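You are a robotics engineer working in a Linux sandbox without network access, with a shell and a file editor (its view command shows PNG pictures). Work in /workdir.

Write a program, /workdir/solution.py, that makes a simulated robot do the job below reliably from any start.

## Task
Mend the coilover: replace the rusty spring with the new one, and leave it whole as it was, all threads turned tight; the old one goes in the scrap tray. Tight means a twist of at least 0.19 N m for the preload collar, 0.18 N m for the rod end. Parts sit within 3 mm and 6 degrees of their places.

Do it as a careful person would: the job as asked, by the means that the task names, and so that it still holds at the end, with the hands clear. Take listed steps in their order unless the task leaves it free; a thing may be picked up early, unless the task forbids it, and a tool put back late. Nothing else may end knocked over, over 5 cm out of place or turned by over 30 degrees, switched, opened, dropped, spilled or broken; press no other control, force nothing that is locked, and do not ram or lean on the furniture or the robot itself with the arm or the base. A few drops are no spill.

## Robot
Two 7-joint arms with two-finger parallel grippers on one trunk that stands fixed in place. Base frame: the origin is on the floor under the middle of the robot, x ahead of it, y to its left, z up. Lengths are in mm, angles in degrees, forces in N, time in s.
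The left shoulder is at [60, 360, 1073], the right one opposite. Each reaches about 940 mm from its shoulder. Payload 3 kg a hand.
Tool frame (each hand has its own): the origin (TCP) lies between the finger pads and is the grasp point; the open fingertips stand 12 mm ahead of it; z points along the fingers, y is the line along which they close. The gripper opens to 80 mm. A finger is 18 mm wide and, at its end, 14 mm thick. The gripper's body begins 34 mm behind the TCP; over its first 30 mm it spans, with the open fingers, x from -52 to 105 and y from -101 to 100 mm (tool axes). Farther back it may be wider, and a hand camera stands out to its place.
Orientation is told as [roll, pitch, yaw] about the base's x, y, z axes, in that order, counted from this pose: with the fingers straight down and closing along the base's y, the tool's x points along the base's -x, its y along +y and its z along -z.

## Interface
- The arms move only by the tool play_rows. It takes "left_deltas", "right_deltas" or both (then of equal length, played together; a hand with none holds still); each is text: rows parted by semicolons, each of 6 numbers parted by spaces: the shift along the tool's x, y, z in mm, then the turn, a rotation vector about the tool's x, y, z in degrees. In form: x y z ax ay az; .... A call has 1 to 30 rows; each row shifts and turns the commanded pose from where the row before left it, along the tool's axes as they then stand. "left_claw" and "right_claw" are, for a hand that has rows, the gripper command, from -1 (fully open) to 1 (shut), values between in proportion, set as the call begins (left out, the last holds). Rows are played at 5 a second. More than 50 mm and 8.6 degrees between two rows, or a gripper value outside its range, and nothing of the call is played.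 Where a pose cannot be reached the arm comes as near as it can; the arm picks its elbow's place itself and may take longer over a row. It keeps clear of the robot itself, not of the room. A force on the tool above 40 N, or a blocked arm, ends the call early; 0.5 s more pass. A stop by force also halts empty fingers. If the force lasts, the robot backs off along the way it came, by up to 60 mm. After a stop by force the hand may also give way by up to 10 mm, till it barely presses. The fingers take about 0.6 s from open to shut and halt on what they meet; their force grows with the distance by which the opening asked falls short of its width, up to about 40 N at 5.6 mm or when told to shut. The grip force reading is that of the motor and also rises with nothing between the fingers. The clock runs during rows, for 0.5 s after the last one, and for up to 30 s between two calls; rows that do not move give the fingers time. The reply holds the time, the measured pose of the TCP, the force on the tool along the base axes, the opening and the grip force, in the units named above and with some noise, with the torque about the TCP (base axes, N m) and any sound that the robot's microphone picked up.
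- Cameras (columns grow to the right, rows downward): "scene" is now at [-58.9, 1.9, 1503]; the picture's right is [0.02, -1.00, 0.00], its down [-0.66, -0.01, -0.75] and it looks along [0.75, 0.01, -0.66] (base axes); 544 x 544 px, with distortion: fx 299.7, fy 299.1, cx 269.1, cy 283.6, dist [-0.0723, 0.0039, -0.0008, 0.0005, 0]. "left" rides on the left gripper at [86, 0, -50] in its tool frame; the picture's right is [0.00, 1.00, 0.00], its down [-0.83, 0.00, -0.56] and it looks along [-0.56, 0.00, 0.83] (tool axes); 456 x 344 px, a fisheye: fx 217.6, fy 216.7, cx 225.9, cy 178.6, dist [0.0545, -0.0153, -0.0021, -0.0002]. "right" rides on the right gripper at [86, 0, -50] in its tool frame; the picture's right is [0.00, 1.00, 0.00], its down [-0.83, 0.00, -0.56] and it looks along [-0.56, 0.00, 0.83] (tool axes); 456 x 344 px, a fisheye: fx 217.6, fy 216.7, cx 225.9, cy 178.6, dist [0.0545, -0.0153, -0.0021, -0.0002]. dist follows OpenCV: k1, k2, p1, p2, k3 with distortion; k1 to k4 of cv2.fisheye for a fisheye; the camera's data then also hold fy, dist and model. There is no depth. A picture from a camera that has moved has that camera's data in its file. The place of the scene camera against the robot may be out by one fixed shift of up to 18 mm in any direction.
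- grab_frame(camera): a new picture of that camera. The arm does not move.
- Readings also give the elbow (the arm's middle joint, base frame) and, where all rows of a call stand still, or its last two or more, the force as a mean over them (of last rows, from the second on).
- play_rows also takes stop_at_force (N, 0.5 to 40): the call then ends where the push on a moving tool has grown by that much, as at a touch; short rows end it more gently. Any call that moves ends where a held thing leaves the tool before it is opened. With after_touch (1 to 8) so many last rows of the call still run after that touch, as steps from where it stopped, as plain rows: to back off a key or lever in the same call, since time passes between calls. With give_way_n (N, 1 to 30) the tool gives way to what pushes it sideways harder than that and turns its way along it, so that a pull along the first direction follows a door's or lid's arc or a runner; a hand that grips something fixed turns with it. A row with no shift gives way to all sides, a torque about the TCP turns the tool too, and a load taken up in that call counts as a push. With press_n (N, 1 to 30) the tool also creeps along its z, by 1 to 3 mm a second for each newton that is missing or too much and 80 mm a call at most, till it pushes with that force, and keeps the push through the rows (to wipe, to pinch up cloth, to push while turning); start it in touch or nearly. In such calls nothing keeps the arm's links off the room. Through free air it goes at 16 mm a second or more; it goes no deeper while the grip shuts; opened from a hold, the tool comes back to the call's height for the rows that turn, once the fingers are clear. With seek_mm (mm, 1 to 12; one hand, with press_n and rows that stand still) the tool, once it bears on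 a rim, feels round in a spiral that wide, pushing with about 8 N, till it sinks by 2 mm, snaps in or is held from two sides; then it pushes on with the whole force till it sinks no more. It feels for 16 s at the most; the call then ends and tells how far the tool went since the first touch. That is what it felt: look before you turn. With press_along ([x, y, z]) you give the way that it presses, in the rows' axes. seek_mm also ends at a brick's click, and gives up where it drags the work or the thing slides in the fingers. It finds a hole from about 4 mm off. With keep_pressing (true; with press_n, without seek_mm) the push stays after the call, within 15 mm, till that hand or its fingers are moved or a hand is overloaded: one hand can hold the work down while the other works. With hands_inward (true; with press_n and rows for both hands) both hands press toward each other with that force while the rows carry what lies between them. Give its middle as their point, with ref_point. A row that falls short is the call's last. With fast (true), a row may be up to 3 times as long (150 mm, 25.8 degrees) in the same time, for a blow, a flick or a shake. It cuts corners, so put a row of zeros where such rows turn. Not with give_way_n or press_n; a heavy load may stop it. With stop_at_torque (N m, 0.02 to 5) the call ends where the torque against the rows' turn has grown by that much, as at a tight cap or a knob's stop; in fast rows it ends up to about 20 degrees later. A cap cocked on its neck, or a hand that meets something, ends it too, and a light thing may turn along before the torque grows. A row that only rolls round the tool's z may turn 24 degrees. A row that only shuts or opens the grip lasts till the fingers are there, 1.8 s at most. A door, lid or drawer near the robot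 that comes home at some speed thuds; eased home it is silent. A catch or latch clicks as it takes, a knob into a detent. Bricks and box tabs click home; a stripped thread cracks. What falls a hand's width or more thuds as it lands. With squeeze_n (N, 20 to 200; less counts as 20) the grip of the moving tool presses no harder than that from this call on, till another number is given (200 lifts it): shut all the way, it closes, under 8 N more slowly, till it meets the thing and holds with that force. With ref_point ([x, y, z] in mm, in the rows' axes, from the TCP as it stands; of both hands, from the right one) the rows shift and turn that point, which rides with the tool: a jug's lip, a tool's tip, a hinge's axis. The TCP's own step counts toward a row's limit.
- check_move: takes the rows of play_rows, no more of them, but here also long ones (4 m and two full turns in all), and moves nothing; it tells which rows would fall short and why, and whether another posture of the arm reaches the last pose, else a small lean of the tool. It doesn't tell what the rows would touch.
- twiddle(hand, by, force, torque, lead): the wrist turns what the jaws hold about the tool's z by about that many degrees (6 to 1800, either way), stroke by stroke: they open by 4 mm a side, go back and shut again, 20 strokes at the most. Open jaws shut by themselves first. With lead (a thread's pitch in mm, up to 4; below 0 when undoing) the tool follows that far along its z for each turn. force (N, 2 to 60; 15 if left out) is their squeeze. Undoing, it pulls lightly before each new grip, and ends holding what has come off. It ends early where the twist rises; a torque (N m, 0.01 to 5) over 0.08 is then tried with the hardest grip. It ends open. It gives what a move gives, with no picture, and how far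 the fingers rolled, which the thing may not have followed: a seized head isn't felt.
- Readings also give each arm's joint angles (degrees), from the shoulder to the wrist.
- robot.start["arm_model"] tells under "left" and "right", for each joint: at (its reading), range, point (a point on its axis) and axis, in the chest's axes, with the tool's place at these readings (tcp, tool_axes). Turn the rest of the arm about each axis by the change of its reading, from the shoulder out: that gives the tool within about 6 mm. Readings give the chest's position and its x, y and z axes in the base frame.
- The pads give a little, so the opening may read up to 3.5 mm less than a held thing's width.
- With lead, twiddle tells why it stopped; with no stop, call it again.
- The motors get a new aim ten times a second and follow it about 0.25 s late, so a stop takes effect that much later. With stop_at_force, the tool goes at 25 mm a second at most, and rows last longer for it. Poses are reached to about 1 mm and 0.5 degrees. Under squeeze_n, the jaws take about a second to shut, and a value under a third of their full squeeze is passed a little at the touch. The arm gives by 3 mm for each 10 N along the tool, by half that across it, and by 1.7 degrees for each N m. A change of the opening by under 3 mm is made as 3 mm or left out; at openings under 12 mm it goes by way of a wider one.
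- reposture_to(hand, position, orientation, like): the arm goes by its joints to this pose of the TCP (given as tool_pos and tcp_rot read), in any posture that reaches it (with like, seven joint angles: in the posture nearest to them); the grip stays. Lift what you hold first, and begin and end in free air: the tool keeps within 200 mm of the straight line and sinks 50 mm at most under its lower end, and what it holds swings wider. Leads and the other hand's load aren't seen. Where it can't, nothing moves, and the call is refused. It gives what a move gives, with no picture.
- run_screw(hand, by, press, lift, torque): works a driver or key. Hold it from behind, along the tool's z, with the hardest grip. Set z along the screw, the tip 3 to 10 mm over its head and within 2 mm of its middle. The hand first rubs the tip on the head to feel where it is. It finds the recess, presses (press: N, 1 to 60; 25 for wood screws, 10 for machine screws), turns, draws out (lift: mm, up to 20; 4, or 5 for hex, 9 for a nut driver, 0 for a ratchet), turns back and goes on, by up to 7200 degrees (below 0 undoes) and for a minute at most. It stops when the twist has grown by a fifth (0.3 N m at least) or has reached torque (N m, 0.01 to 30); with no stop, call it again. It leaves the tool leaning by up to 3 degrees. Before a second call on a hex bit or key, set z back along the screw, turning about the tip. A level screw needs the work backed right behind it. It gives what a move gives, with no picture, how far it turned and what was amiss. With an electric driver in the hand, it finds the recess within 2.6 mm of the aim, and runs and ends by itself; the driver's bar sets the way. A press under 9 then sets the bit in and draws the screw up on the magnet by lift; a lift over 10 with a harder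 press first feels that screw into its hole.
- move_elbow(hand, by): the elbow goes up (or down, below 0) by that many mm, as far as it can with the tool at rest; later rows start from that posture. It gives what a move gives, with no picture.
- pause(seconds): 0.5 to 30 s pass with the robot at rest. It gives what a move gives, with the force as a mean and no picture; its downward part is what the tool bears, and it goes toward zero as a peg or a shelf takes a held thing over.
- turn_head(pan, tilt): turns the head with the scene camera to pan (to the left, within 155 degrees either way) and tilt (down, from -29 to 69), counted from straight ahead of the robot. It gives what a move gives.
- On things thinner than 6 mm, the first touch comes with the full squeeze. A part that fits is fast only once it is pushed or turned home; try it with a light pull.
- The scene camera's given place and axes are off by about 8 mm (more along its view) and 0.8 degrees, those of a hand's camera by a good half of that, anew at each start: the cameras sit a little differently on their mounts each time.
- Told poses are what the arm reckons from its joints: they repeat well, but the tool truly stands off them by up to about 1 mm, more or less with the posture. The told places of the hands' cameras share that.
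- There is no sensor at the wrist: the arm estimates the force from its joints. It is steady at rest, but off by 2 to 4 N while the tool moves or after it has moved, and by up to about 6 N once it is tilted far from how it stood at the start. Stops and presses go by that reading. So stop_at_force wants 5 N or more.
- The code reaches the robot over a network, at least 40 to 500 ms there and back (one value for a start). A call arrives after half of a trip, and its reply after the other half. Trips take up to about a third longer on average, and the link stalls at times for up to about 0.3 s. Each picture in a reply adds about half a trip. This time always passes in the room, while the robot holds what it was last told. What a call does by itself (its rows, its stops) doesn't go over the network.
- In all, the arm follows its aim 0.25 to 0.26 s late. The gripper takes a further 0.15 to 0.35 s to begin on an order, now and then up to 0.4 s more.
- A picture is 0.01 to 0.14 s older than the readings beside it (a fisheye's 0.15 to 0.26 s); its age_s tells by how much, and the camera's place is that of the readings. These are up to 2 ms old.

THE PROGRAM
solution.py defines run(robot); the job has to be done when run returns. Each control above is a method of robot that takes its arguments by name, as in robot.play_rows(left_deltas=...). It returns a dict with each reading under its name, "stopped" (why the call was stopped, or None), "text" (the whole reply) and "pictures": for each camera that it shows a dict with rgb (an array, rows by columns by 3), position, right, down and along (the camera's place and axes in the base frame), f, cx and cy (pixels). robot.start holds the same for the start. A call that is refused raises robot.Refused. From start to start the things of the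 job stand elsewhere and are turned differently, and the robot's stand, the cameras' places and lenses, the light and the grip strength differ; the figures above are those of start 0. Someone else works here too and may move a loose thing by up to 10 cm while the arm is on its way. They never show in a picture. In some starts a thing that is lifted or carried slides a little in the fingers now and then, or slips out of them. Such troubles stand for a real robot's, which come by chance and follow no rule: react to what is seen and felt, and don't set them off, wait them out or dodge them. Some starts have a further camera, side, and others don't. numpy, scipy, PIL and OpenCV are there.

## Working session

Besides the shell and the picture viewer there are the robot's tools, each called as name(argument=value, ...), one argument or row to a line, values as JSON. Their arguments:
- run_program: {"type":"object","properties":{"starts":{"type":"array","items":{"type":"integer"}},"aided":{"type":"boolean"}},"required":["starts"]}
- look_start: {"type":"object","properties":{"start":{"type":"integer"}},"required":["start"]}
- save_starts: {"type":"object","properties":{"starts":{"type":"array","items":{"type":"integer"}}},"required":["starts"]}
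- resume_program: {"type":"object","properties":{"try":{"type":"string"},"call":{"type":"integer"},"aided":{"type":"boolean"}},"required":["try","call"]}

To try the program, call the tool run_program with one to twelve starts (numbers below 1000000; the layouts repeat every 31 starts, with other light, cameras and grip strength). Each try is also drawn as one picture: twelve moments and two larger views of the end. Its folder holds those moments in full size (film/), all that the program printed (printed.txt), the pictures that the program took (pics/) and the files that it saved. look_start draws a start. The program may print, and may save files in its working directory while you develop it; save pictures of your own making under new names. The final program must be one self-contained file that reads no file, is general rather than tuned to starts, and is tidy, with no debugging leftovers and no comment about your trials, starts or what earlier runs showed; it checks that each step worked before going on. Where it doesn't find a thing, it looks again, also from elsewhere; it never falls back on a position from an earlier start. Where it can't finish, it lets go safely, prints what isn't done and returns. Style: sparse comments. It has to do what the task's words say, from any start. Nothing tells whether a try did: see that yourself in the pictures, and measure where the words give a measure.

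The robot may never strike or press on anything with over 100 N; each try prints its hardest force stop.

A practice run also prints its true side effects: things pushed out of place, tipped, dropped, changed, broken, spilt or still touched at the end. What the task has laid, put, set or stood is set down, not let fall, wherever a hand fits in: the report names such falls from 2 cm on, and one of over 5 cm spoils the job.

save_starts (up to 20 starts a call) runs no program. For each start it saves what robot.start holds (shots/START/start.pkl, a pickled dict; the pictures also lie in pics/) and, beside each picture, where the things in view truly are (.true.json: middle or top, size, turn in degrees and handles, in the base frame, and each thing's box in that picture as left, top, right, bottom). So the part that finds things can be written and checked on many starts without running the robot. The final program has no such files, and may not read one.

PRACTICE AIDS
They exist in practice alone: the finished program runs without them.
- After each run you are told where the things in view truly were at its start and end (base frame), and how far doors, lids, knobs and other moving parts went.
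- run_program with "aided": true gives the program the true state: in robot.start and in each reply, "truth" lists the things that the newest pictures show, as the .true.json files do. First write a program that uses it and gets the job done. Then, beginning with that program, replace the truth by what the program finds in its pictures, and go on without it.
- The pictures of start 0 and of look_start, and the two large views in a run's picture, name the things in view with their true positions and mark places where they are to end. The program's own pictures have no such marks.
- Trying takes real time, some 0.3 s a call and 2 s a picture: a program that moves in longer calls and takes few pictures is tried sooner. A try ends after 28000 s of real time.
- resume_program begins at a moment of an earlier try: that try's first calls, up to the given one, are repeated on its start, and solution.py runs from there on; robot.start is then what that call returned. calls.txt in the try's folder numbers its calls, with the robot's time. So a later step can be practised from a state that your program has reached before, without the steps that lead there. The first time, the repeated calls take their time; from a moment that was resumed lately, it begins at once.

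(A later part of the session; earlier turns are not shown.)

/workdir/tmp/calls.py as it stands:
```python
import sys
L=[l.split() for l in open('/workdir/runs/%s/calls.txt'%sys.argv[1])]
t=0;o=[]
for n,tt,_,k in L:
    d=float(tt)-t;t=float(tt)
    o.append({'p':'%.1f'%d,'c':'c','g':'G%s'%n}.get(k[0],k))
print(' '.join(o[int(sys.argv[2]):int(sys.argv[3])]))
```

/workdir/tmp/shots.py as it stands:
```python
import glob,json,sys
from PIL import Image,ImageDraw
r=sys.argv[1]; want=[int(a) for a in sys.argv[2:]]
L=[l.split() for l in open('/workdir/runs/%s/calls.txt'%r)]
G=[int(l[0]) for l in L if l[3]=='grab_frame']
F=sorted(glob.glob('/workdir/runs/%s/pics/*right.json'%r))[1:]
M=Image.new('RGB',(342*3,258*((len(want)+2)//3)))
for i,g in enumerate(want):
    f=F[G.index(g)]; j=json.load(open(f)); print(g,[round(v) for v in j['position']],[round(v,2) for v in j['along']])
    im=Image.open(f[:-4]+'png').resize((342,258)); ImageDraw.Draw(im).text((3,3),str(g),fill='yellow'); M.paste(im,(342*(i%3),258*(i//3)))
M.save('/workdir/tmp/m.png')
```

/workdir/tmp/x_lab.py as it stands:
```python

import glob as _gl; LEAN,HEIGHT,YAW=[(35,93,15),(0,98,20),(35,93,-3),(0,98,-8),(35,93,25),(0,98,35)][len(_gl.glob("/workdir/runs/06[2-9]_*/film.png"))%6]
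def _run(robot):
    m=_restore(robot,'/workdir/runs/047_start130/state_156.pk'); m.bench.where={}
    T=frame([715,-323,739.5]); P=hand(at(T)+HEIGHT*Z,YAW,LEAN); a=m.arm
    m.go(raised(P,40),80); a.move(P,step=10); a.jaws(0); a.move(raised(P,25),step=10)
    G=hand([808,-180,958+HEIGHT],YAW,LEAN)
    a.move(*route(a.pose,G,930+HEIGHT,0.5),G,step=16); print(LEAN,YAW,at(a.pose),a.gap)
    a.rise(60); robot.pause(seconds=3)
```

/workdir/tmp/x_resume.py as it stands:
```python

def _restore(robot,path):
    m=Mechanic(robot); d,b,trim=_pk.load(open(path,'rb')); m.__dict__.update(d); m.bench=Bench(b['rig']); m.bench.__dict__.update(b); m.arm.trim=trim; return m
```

```bash
cd /workdir && cat src/50_bench.py src/10_geometry.py
```

```text
class Retry(Exception):
    """The step went wrong and has to be begun again."""


def way_up(T, views, plain=0.08):
    """The spring seat near T: upright if the views show the plain top of its boss, else upside down."""
    model = MODELS[SEAT]
    T, _ = fit(model, T @ model.flip if tilt(T) > 90 else T, views, [4 * X, 4 * Y], reaches=(10, 4))
    tops = [apply(T, [ring(radius, z) for radius in (7.5, 9, 10.5, 12)]) for z in (18, 19, 20)]
    streaks = [min(np.log(sample(view.smooth, view.project(top)).mean(2) + 1).std(0).mean() for top in tops)
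               for view in views]
    return T @ model.flip if max(streaks) > plain else T


class Bench:
    """What is known of the things on the bench."""

    def __init__(self, rig):
        self.rig, self.where = rig, {}

    @property
    def level(self):
        return self.rig[2, 3]

    def home(self, name):
        return raised(self.rig, HOME[name])

    def on_damper(self, T):
        return norm((at(T) - at(self.rig))[:2]) < 15 and T[2, 3] > self.level + 60

    def lift(self, name, T):
        """How far the part has to rise from T to be carried off."""
        return max(0, self.level + ROD_TIP + 10 - MODELS[name].lowest(T)) if self.on_damper(T) else 25

    def obstacles(self, but=None):
        things = [apply(T, MODELS[name].cloud) for name, T in self.where.items() if name != but]
        return cKDTree(np.concatenate([apply(self.rig, RIG)] + things))

    def room(self, obstacles, T, gap, load=None):
        centres, radii = balls(T, gap)
        over_bench = (centres[:, 2] - radii - self.level)[2 * len(FINGER):].min()
        if load is not None:
            centres, radii = np.r_[centres, apply(T, load)], np.r_[radii, np.zeros(len(load))]
        return min(over_bench, (obstacles.query(centres, distance_upper_bound=100)[0] - radii).min())

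    def layers(self, name, views):
        fixed = [BLOCK, drum(29, 50, 192 if name == END else 165)] + [PLATE.points] * (name == NEW)
        pieces = [apply(self.rig, piece) for piece in fixed]
        pieces += [apply(T, MODELS[other].points) for other, T in self.where.items()
                   if name == END and other in (NEW, OLD, SEAT)]
        weights = [view.clear * (1 - view.cover(pieces, 2)) for view in views]
        return [np.dstack([w * view.colours[MODELS[name].colour], w]) for view, w in zip(views, weights)]

    def match(self, name, T, views):
        """The pose near T that fits the views best, and how well."""
        model, axis = MODELS[name], T[:3, 2]
        if name == SEAT:
            T = way_up(T, views)
        turns = [10 * Z] + [20 * axis] * (name in (NEW, OLD))
        T, _ = fit(model, T, views, [4 * X, 4 * Y], turns, (10, 4))
        return fit(model, T, views, [X, Y, (0.1 if len(views) == 1 else 1.5) * Z], [t / 3 for t in turns], (3,))

    def on_axis(self, name, starts, views):
        """The pose on the damper near one of these that fits best."""
        model = MODELS[name]
        starts = [T @ turn(spin * Z) for T in starts for spin in model.spins]
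        T, _ = best(fit(model, T, views, [0.7 * X, 0.7 * Y, 2 * Z], [15 * Z], (8, 3)) for T in starts)
        return fit(model, T, views, [0.3 * X, 0.3 * Y, Z], [3 * Z], (3,))

    def on_bench(self, name, views, centre, radius, not_at):
        """The resting pose within a circle on the bench that fits best. A place that misled twice is left out."""
        model, coil = MODELS[name], name in (NEW, OLD)
        places, bare = self.cells[::3, ::3].reshape(-1, 3), self.space[::3, ::3].ravel() > 2
        usable = (norm((places - centre)[:, :2], axis=1) < radius) & (places[:, 0] > 470)
        usable &= sum(norm((places - place)[:, :2], axis=1) < 25 for place in not_at) < 2
        regions = [(usable, 1)]
        if name in (SEAT, END):  # small parts show only from close by, and best where there was nothing before
            usable &= np.min([norm(places - at(view.camera), axis=1) for view in views], axis=0) < 480
            regions = [(usable & bare, 1), (usable & ~bare, 0.7)]
        poses = []
        for rest in model.rests:
            lying = tilt(rest) > 0
            headings = {END: 180 + 180 * lying, TRAY: 180}.get(name, 180 if lying else 1)
            poses += [turn(a * Z) @ rest for a in range(0, headings, 20)]
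        fits, layers = [(None, 0)], self.layers(name, views)
        count = 5 if coil else 16 if radius > 50 else 40
        for region, odds in regions:
            for start in search(model, poses, places[region], views, layers)[:count]:
                for spin in model.spins if coil else [0]:
                    T, quality = self.match(name, start @ turn(spin * Z), views)
                    fits.append((T, odds * quality))
        return best(fits)

    def chart(self, views):
        """Note how far each point of the bench is from anything but bare wood."""
        self.cells = grid(range(400, 1050, 2), range(-800, 260, 2), [self.level]).reshape(530, 325, 3)
        self.cells[(abs(apply(inv(self.rig), self.cells))[..., :2] < [46, 62]).all(2), 2] += 10
        bare = [sample(view.colours['wood'] * view.clear, view.project(self.cells)) > 0.5 for view in views]
        self.space = 2 * np.max([cv2.distanceTransform(np.uint8(b), cv2.DIST_L2, 5) for b in bare], axis=0)

    def free_spot(self, name):
        """A roomy place in easy reach, near the coilover and well in from the front of the bench."""
        cells, space = self.cells[::5, ::5].reshape(-1, 3), self.space[::5, ::5].ravel()
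        space = np.minimum(space + 15, cKDTree(self.obstacles(name).data[:, :2]).query(cells[:, :2])[0])
        awkward = np.maximum(abs(norm((cells - SHOULDER)[:, :2], axis=1) - 660) - 30, 0)
        awkward += np.maximum(self.rig[0, 3] - 115 - cells[:, 0], 0) + 0.15 * norm(cells - at(self.rig), axis=1)
        return cells[(np.minimum(space, 130) - awkward).argmax()]


"""Swap the rusty spring of a coilover for the new one. Lengths in mm, angles in degrees."""
from collections import namedtuple
from functools import cached_property
from itertools import combinations, islice
from operator import itemgetter

import cv2
import numpy as np
from scipy.ndimage import gaussian_filter1d
from scipy.optimize import least_squares
from scipy.spatial import cKDTree
from scipy.spatial.transform import Rotation

X, Y, Z = np.eye(3)
norm, inv = np.linalg.norm, np.linalg.inv


def unit(v):
    return v / (norm(v, axis=-1, keepdims=True) + 1e-12)


def wrap(angle, period=360):
    return (angle + period / 2) % period - period / 2


def bearing(v):
    return np.degrees(np.arctan2(v[1], v[0]))


def frame(place=(0, 0, 0), axes=np.eye(3)):
    T = np.eye(4)
    T[:3, :3], T[:3, 3] = axes, place
    return T


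def turn(vector):
    return frame(axes=Rotation.from_rotvec(vector, degrees=True).as_matrix())


def motion(step):
    return frame(step[:3]) @ turn(step[3:])


def turn_of(T):
    return Rotation.from_matrix(T[:3, :3]).as_rotvec(degrees=True)


def least_turned(start, poses):
    return min(poses, key=lambda T: norm(turn_of(inv(start) @ T)))


def at(T):
    return T[:3, 3].copy()


def apply(T, points):
    return np.asarray(points, float) @ T[:3, :3].T + T[:3, 3]


def about(point, motion):
    return frame(point) @ motion @ frame(-point)


def tilt(T):
    return np.degrees(np.arccos(np.clip(T[2, 2], -1, 1)))


def ring(radius, z, n=36, phase=0):
    a = np.radians(phase + np.arange(n) * 360 / n)
    return np.c_[radius * np.cos(a), radius * np.sin(a), np.full(n, z)]


def drum(radius, low, high, n=36, phase=0):
    return np.r_[ring(radius, low, n, phase), ring(radius, high, n, phase)]


def grid(xs, ys, zs):
    return np.stack(np.meshgrid(xs, ys, zs), -1).reshape(-1, 3).astype(float)


def fence(x, y, zs):
    return np.r_[grid(np.linspace(-x, x, 21), [-y, y], zs), grid([-x, x], np.linspace(-y, y, 29), zs)]


def hand(place, yaw=0, lean=0):
    """The tool pointing down, then leaning ahead along its yaw with the camera on the low side."""
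    return frame(place) @ turn(yaw * Z) @ turn((180 - lean) * Y)


def raised(T, height):
    return frame(height * Z) @ T
```

```bash
cd /workdir && cmp solution.py runs/068_start200011/solution.py && python3 tmp/calls.py 068_start200004 195 330
```

```text
1.8 c 1.7 G199 c 3.1 G202 c 2.8 1.5 G206 c 1.8 G209 1.7 3.7 G212 1.6 2.6 1.4 1.8 G217 1.9 c 5.5 G221 1.5 3.8 1.7 1.8 G226 c 3.5 2.2 G230 1.6 3.7 G233 1.7 2.2 1.3 G237 1.9 c 1.9 0.9 1.4 1.7 c 2.4 G246 c 3.1 G249 c 3.4 1.5 G253 c 1.8 G256 2.5 3.7 G259 3.1 2.1 1.4 G263 2.0 c 6.8 2.2 2.5 G269 G270 2.7 G272 2.8 G274 2.9 c 2.1 G278 G279 1.9 G281 1.9 G283 1.9 G285 1.9 G287 2.0 G289 2.0 G291 1.9 G293 2.0 G295 2.0 G297 2.0 G299 1.9 G301 1.9 G303 1.9 G305 1.9 G307 2.0 G309 2.0 G311 2.0 G313 2.0 G315 1.9 6.8 6.7 6.8 6.8 2.0 1.4 1.7 c 6.6
```

```bash
cd /workdir && python3 tmp/shots.py 068_start200004 253 256 259 263 269 270 272 274 278 279 281 315
```

```text
253 [668, -489, 881] [0.54, -0.15, -0.83]
256 [668, -462, 845] [0.47, -0.32, -0.82]
259 [667, -463, 809] [0.47, -0.31, -0.82]
263 [668, -463, 806] [0.46, -0.31, -0.83]
269 [826, -293, 830] [-0.56, -0.05, -0.83]
270 [826, -293, 830] [-0.56, -0.05, -0.83]
272 [826, -294, 855] [-0.56, -0.05, -0.83]
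274 [826, -294, 880] [-0.56, -0.05, -0.83]
278 [827, -293, 827] [-0.58, -0.05, -0.81]
279 [827, -293, 827] [-0.58, -0.05, -0.81]
281 [827, -293, 853] [-0.58, -0.06, -0.81]
315 [826, -294, 1276] [-0.58, -0.05, -0.81]
```

View /workdir/tmp/m.png

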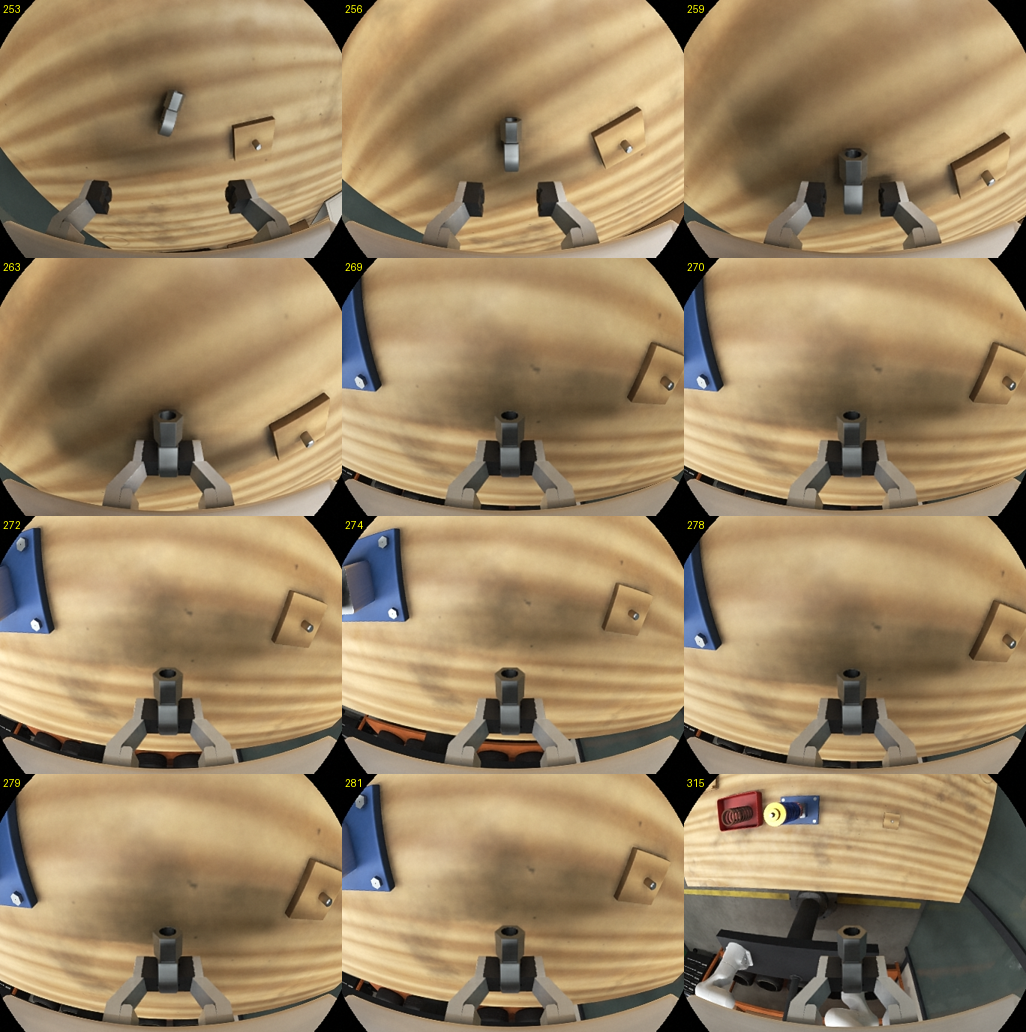

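```bash
cd /workdir && cp -r src tmp/src_068 && cat src/30_vision.py && cat tmp/lib.py | head -60 && cat runs/068_start200004/pics/358_right.json
```

```text
def ramp(x, low, high):
    return np.clip((x - low) / (high - low), 0, 1)


def sample(image, uv):
    uv = uv.astype(np.float32)
    flat = uv.reshape(-1, uv.shape[-2], 2)
    parts = [cv2.remap(image, flat[i:i + 30000], None, cv2.INTER_LINEAR) for i in range(0, len(flat), 30000)]
    return np.concatenate(parts).reshape(uv.shape[:-1] + image.shape[2:])


def outline(model, T, eye, count=150, size=480):
    """Points on the model's visible outlines as seen from eye, and their outward directions."""
    ahead = unit(apply(T, model.middle) - eye)
    side = unit(np.cross(ahead, [0.6, 0.8, 0.01]))
    camera = frame(eye, np.c_[side, np.cross(ahead, side), ahead])
    local = apply(inv(T), eye)
    shells = [[rim] for rim in model.rims[int(local[2] > 0)]]
    shells += sorted(model.shells, key=lambda shell: norm(np.mean(shell, (0, 1)) - local))
    shells = [apply(inv(camera) @ T, shell) for shell in shells]
    scale = (size / 2 - 8) / max(np.abs(s[..., :2] / s[..., 2:]).max() for s in shells)
    nearer = np.zeros((size, size), np.uint8)
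    points, outward = [], []
    for shell in shells:
        flat = shell[..., :2] / shell[..., 2:] * scale + size / 2
        mask = np.zeros_like(nearer)
        for piece in np.rint(flat * 16).astype(np.int32):
            cv2.fillConvexPoly(mask, cv2.convexHull(piece), 255, shift=4)
        u, v = np.concatenate(cv2.findContours(mask, cv2.RETR_LIST, cv2.CHAIN_APPROX_NONE)[0])[:, 0].T
        u, v = np.array([u, v])[:, nearer[v, u] == 0]
        soft = cv2.GaussianBlur(mask.astype(np.float32), (0, 0), 2.5)
        outward.append(unit(np.c_[soft[v, u - 1] - soft[v, u + 1], soft[v - 1, u] - soft[v + 1, u], 0 * u]))
        depth = shell.reshape(-1, 3)[cKDTree(flat.reshape(-1, 2)).query(np.c_[u, v])[1], 2:]
        points.append(np.c_[(u - size / 2) / scale, (v - size / 2) / scale, 0 * u + 1] * depth)
        nearer |= mask
    points, outward = np.concatenate(points), np.concatenate(outward)
    pick = np.linspace(0, len(points) - 1, count).astype(int)
    return apply(camera, points[pick]), outward[pick] @ camera[:3, :3].T


class View:
    """A picture of the hand's fisheye camera. trim corrects its place on the mount, gains its colour cast."""

    def __init__(self, picture, tool, gap, trim, gains):
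        self.picture, self.tool, self.gap, self.gains = picture, tool, gap, gains
        self.rgb = np.asarray(picture['rgb'], np.uint8)
        axes = np.c_[picture['right'], picture['down'], picture['along']]
        self.told = frame(picture['position'], Rotation.from_matrix(axes).as_matrix())
        self.focus = np.array([picture['f'], picture['fy']])
        self.centre = np.array([picture['cx'], picture['cy']]) - 0.5
        self.adjust(trim)

    def adjust(self, trim):
        self.camera = self.told @ motion(trim)

    def bend(self, angle):
        return angle * np.polyval([*self.picture['dist'][::-1], 1], angle ** 2)

    def project(self, points):
        d = apply(inv(self.camera), points)
        r = np.hypot(d[..., :1], d[..., 1:2]) + 1e-9
        return d[..., :2] / r * self.bend(np.minimum(np.arctan2(r, d[..., 2:]), 1.5)) * self.focus + self.centre

    def rays(self, uv):
        d, table = (uv - self.centre) / self.focus, np.linspace(0, 1.5, 400)
        angle = np.interp(norm(d, axis=1, keepdims=True), self.bend(table), table)
        return np.c_[unit(d) * np.sin(angle), np.cos(angle)] @ self.camera[:3, :3].T

    def cover(self, pieces, grow=0):
        mask = np.zeros(self.rgb.shape[:2], np.float32)
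        for piece in pieces:
            cv2.fillConvexPoly(mask, cv2.convexHull(np.rint(self.project(piece)).astype(np.int32)), 1)
        return cv2.dilate(mask, np.ones((2 * grow + 1,) * 2, np.uint8))

    @cached_property
    def clear(self):
        """1 where neither the lens's rim nor the hand is in the way."""
        half = self.gap / 2
        finger = [grid([-9, 9], [half, half + 14], [-5, 12.5]),
                  np.r_[grid([-9, 9], [half + 8, half + 14], [-5]), grid([-11, 13], [half + 18, half + 28], [-24])],
                  grid([-11, 14], [half + 11, half + 28], [-23, -34])]
        pieces = [piece * [1, side, 1] for piece in finger for side in (1, -1)]
        pieces += [grid([-14, 14], [y, y + 20], [-33, -70]) for y in range(-160, 160, 20)]
        mask = 1 - self.cover([apply(self.tool, piece) for piece in pieces], 2)
        v, u = np.indices(mask.shape)
        return mask * (np.hypot(u - self.centre[0], v - self.centre[1]) < 1.13 * self.focus[0])

    @cached_property
    def smooth(self):
        return cv2.GaussianBlur(np.float32(self.rgb * self.gains), (0, 0), 0.6) + 10

    @cached_property
    def colours(self):
        a, b = np.moveaxis(-np.diff(np.log(self.smooth)), 2, 0)
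        woody = (a > 0.05) & (b > 0.15) & (b - a > -0.02) & (b - 0.6 * a < 0.34)
        vivid = np.hypot(a, b) / np.median(np.r_[np.hypot(a, b)[woody], 0.35]).item()
        light = self.smooth.mean(2)
        shade, crease = (light / (cv2.medianBlur(np.uint8(light - 10), n) + np.float32(10)) for n in (51, 7))
        blue = ramp(a + b, 0, -0.45)
        grey = np.maximum(ramp(vivid, 0.75, 0.45), ramp(shade, 0.8, 0.55) * ramp(abs(b - a - 0.05), 0.2, 0.1))
        return {'blue': blue,
                'gold': ramp(b - 0.6 * a, 0.28, 0.52),
                'red': ramp(a - b, 0.3, 0.55),
                'rust': ramp(a - b, -0.04, 0.1) * ramp(a - b, 0.55, 0.35) * ramp(a, 0.1, 0.2),
                'steel': grey * (1 - cv2.dilate(blue, np.ones((5, 5)))),
                'wood': np.float32(woody & (crease > 0.88))}

    def edges(self, colour, uv, normal, reach):
        """How well each place along each normal serves as the rim of a thing of this colour."""
        steps = np.arange(-4 * reach - 6, 4 * reach + 7) / 4
        line = uv[:, None] + steps[:, None] * normal[:, None]
        across = normal[:, None, ::-1] * [1, -1]
        seen = sum(sample(np.dstack([self.smooth, self.colours[colour]]), line + s * across) for s in (-1, 0, 1)) / 3
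        jump = norm(seen[:, 8:-2, :3] - seen[:, 2:-8, :3], axis=2)
        peak = (jump[:, 1:-1] >= jump[:, 2:]) & (jump[:, 1:-1] > jump[:, :-2])
        change = np.log((seen[:, 9:-3, :3] + 1) / (seen[:, 3:-9, :3] + 1))
        contrast = change.mean(2) ** 2 + 2 * (np.diff(change) ** 2).sum(2)
        strength = contrast / (contrast + 0.12 ** 2)
        plain = {'steel': 0.7, 'gold': 0.4}.get(colour, 0.1)
        tint = plain + (1 - plain) * ramp(seen[:, :-12, 3] - seen[:, 12:, 3], 0, 0.6)
        return peak * strength * tint * sample(self.clear, line[:, 6:-6])


def balance(views):
    """The gains that give the bench, which fills the middle of these views, the hue of pale wood."""
    pixels = np.concatenate([view.rgb[40:190, 120:336].reshape(-1, 3) for view in views]) + 1.0
    gains = [1.21, 1, 0.72] / np.median(pixels / pixels[:, 1:2], axis=0)
    return gains / gains.mean()


def calibrate(views):
    """The trim that makes the rays to matching features meet, or None if too few match."""
    sift = cv2.SIFT_create(contrastThreshold=0.02, enable_precise_upscale=True)
    found = [sift.detectAndCompute(cv2.cvtColor(v.rgb, cv2.COLOR_RGB2GRAY),
                                   cv2.erode(np.uint8(v.clear), np.ones((9, 9)))) for v in views]
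    pairs = []
    for (a, (keys_a, marks_a)), (b, (keys_b, marks_b)) in combinations(zip(views, found), 2):
        if min(len(keys_a), len(keys_b)) > 2 and norm(at(a.camera) - at(b.camera)) > 30:
            uv = [keys_a[m.queryIdx].pt + keys_b[m.trainIdx].pt
                  for m, other in cv2.BFMatcher().knnMatch(marks_a, marks_b, k=2)
                  if m.distance < 0.7 * other.distance and keys_a[m.queryIdx].size < 8]
            pairs.append((a, b, np.reshape(uv, (-1, 4))))
    if not pairs:
        return None
    doubt = np.array([4, 4, 4, 0.3, 0.3, 0.3])

    def misses(x):
        for view in views:
            view.adjust(x * doubt)
        out = [0.3 * x]
        for a, b, uv in pairs:
            ray_a, ray_b, base = a.rays(uv[:, :2]), b.rays(uv[:, 2:]), unit(at(a.camera) - at(b.camera))
            lever = norm(np.c_[np.cross(base, ray_a), np.cross(base, ray_b)], axis=1)
            out.append(a.focus[0] * (np.cross(base, ray_a) * ray_b).sum(1) / lever)
        return np.concatenate(out)

    x = np.zeros(6)
    for scale in (3, 1, 0.4):
        x = least_squares(misses, x, loss='cauchy', f_scale=scale).x
    return x * doubt if (np.abs(misses(x)) < 1).sum() > 80 else None


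def fit(model, T, views, shifts, turns=(), reaches=(8, 4, 3)):
    """Pull the model's outline onto the edges in the views, by steps of the order of these shift
    and turn vectors. Returns the pose and the share of the outline that found an edge."""
    free = np.array([[*s, 0, 0, 0] for s in shifts] + [[0, 0, 0, *t] for t in turns])
    moved = np.zeros(len(free))
    for reach in reaches:
        middle = apply(T, model.middle)
        slopes, edges = [], []
        for view in views:
            points, outward = outline(model, T, at(view.camera), 100 + len(model.shells[0]))
            uv = view.project(points)
            shown = sample(view.clear, uv) > 0.99
            if shown.mean() < 0.25:
                continue
            points, outward, uv = points[shown], outward[shown], uv[shown]
            normal = unit(view.project(points + 0.1 * outward) - uv)
            drifts = [view.project(apply(about(middle, motion(s)), points)) - uv for s in free / 100]
            slopes.append(100 * (drifts * normal).sum(2).T)
            edges.append(view.edges(model.colour, uv, normal, reach))
        if not edges:
            return T, 0.0
        slopes, edges = np.concatenate(slopes), np.concatenate(edges)
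        offsets = np.arange(-4 * reach, 4 * reach + 1) / 4
        step = np.zeros(len(free))
        if reach > 4:
            soft = np.pad(gaussian_filter1d(edges, 4, axis=1, mode='constant'), ((0, 0), (1, 1)))
            trials = np.random.default_rng(0).normal(size=(1500, len(free))) * np.linspace(0, 1.2, 1500)[:, None]
            for width in (1, 0.3):
                tried = step + width * trials
                index = np.clip(np.rint(4 * (tried @ slopes.T + reach)).astype(int) + 1, 0, soft.shape[1] - 1)
                step = tried[soft[np.arange(len(soft)), index].sum(1).argmax()]
        for blur in np.geomspace(1.5, 0.6, 12):
            pull = edges * np.exp(-0.5 * ((offsets - (slopes @ step)[:, None]) / blur) ** 2)
            total = pull.sum(1)
            weight = total / (total + 0.2)
            wanted = pull @ offsets / (total + 1e-9)
            step = np.linalg.solve((slopes.T * weight) @ slopes + 3 * np.eye(len(free)),
                                   (slopes.T * weight) @ wanted - 3 * moved)
        moved += step
        T = about(middle, motion(step @ free)) @ T
    return T, float(pull.max(1).mean())


def best(fits):
    return max(fits, key=itemgetter(1))


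def likeness(model, T, places, views, layers):
    """For the model shifted from T to each place: how much more of its colour lies within its
    outline than around it. layers holds, for each view, the weighted colour and the weight."""
    ways = ring(1, 0, 12)[:, :2]
    score = weight = 0
    for view, layer in zip(views, layers):
        uv = view.project(places[:, None] + apply(T, model.hull))
        rim = np.take_along_axis(uv, (uv @ ways.T).argmax(1)[..., None], 1)
        rim, around = (np.hstack([r, (r + np.roll(r, 1, 1)) / 2]) for r in (rim, rim + 4 * ways))
        middle = rim.mean(1, keepdims=True)
        within = sample(layer, np.hstack([middle + s * (rim - middle) for s in (0.4, 0.8)])).mean(1)
        around = sample(layer, around).mean(1)
        score = score + within[:, 0] - within[:, 1] * (around[:, 0] + 0.03) / (around[:, 1] + 0.03)
        weight = weight + within[:, 1]
    return score / (weight + 0.3)


def search(model, poses, places, views, layers):
    """The likeliest of these poses shifted to these places, best first."""
    found = []
    for T in poses if len(places) else []:
        middles = places + apply(T, model.middle)
        hint = sum(sample(cv2.blur(layer[..., 0], (15, 15)), view.project(middles)[:, None])[:, 0]
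                   for view, layer in zip(views, layers))
        near = places[hint > 0.05]
        if len(near):
            score = likeness(model, T, near, views, layers)
            for _ in range(2):
                peak = near[score.argmax()]
                close = peak + grid(range(-4, 5, 2), range(-4, 5, 2), [0])
                finer = likeness(model, T, close, views, layers)
                found.append((finer.max(), frame(close[finer.argmax()]) @ T))
                score[norm(near - peak, axis=1) < 40] = 0
    found.sort(key=lambda f: -f[0])
    return [T for score, T in found if score > max(0.1, 0.6 * found[0][0])]


import glob,pickle,sys,os,time
for _f in sorted(glob.glob('/workdir/src/*.py')): exec(compile(open(_f).read(),_f,'exec'))
from PIL import Image,ImageDraw
np.set_printoptions(precision=2,suppress=True,linewidth=200)
NAMES={NEW:'spring',OLD:'rusty spring',SEAT:'top spring seat',END:'rod end',TRAY:'scrap tray','guide':'spring guide','damper':'damper'}
TRIMS=pickle.load(open('/workdir/tmp/trims.pkl','rb')) if os.path.exists('/workdir/tmp/trims.pkl') else {}
def load(f):
    f=sorted(glob.glob(f))[0]; d=pickle.load(open(f,'rb'))
    v=View(d['pic'],frame(d['p'],d['R']),d['gap'],d.get('trim',TRIMS.get(os.path.dirname(f),np.zeros(6))),d.get('gains',1)); v.truth={t['name']:t for t in d['truth'] or []}; v.name=f[5:-4]; v.d=d
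    return v
def true(v,name):
    t=v.truth.get(NAMES[name])
    return t and (np.array(t['centre']),t['yaw'],t['tilt'])
def overlay(v,model,T,size=310,text='',count=None):
    P,_=outline(model,T,at(v.camera),count or 100+len(model.shells[0])); uv=v.project(P)
    c=(uv.max(0)+uv.min(0))/2; h=max((uv.max(0)-uv.min(0)).max()/2*1.15,12)+4; s=size/2/h
    M=np.array([[-s,0,size/2+s*c[0]],[0,-s,size/2+s*c[1]]])
    im=cv2.warpAffine(np.asarray(v.picture['rgb']),M,(size,size),flags=cv2.INTER_CUBIC)
    ok=sample(v.clear,uv)>.99
    for q,o in zip(uv@M[:,:2].T+M[:,2],ok): cv2.circle(im,(int(round(q[0])),int(round(q[1]))),1,(0,255,0) if o else (255,0,255),-1)
    i=Image.fromarray(im); ImageDraw.Draw(i).text((3,3),v.name+'\n'+text,fill=(0,255,255)); return i
def sheet(ims,cols=6,out='/workdir/tmp/m.png'):
    w,h=ims[0].size; W=Image.new('RGB',(w*cols,h*((len(ims)+cols-1)//cols)))
    for k,i in enumerate(ims): W.paste(i,((k%cols)*w,(k//cols)*h))
    W.save(out)
def crop(v,c,mm=34,size=300):
    w=unit(c-at(v.camera)); r=unit(np.cross(w,Z)); dn=np.cross(w,r)
    u,vv=np.meshgrid(np.linspace(-mm,mm,size),np.linspace(-mm,mm,size))
    m=v.project(c+u[...,None]*r+vv[...,None]*dn).astype(np.float32)
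    i=Image.fromarray(cv2.remap(v.rgb,m[...,0],m[...,1],cv2.INTER_CUBIC)); ImageDraw.Draw(i).text((3,3),v.name,fill=(0,255,255)); return i
def loadpic(f,gap=80):
    j=json.load(open(f[:-3]+'json')); j['rgb']=np.array(Image.open(f).convert('RGB'))
    C=frame(j['position'],Rotation.from_matrix(np.c_[j['right'],j['down'],j['along']]).as_matrix())
    M=frame(CAMERA,Rotation.from_matrix(np.c_[[0,1,0],[-.83,0,-.56],[-.56,0,.83]]).as_matrix())
    v=View(j,C@inv(M),gap,np.zeros(6),1); v.name=f[5:-10]; return v
import json
{"position": [826.0, -293.6, 1275.8], "right": [0.0897, -0.996, 0.0033], "down": [-0.811, -0.0711, 0.5807], "along": [-0.5781, -0.0547, -0.8141], "f": 217.6, "cx": 225.9, "cy": 178.6, "fy": 216.7, "dist": [0.0545, -0.0153, -0.0021, -0.0002], "model": "fisheye", "age_s": 0.195}
```

```bash
cd /workdir && ls src tmp/*.py && cat tmp/build.py && cat src/x_resume.py src/x_lab.py 2>/dev/null; ls src/*dev* 2>/dev/null && cat src/*dev*
```

```text
tmp/aided1.py
tmp/base.py
tmp/brief.py
tmp/build.py
tmp/calls.py
tmp/cam.py
tmp/colours.py
tmp/crop.py
tmp/dev.py
tmp/e1.py
tmp/ed.py
tmp/iq.py
tmp/land.py
tmp/lib.py
tmp/mont.py
tmp/peak.py
tmp/pk.py
tmp/shots.py
tmp/summ.py
tmp/t1.py
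tmp/t10.py
tmp/t11.py
tmp/t12.py
tmp/t13.py
tmp/t14.py
tmp/t15.py
tmp/t16.py
tmp/t2.py
tmp/t3.py
tmp/t4.py
tmp/t5.py
tmp/t6.py
tmp/t7.py
tmp/t8.py
tmp/t9.py
tmp/t_cal.py
tmp/t_dims.py
tmp/t_dims2.py
tmp/t_maps.py
tmp/t_ortho.py
tmp/t_sift.py
tmp/t_track.py
tmp/wb.py
tmp/wb2.py
tmp/wb3.py
tmp/x_lab.py
tmp/x_resume.py
tmp/x_thread.py
tmp/x_tight.py

src:
10_geometry.py
20_models.py
30_vision.py
40_arm.py
50_bench.py
60_job.py
70_steps.py
import glob,sys
s=''.join(open(f).read() for f in sorted(glob.glob('/workdir/src/*.py')))
for extra in sys.argv[1:]: s+=open('/workdir/tmp/%s.py'%extra).read()
open('/workdir/solution.py','w').write(s); exec(compile(s,'solution.py','exec'),{}); print(len(s.split('\n')),'lines')
```

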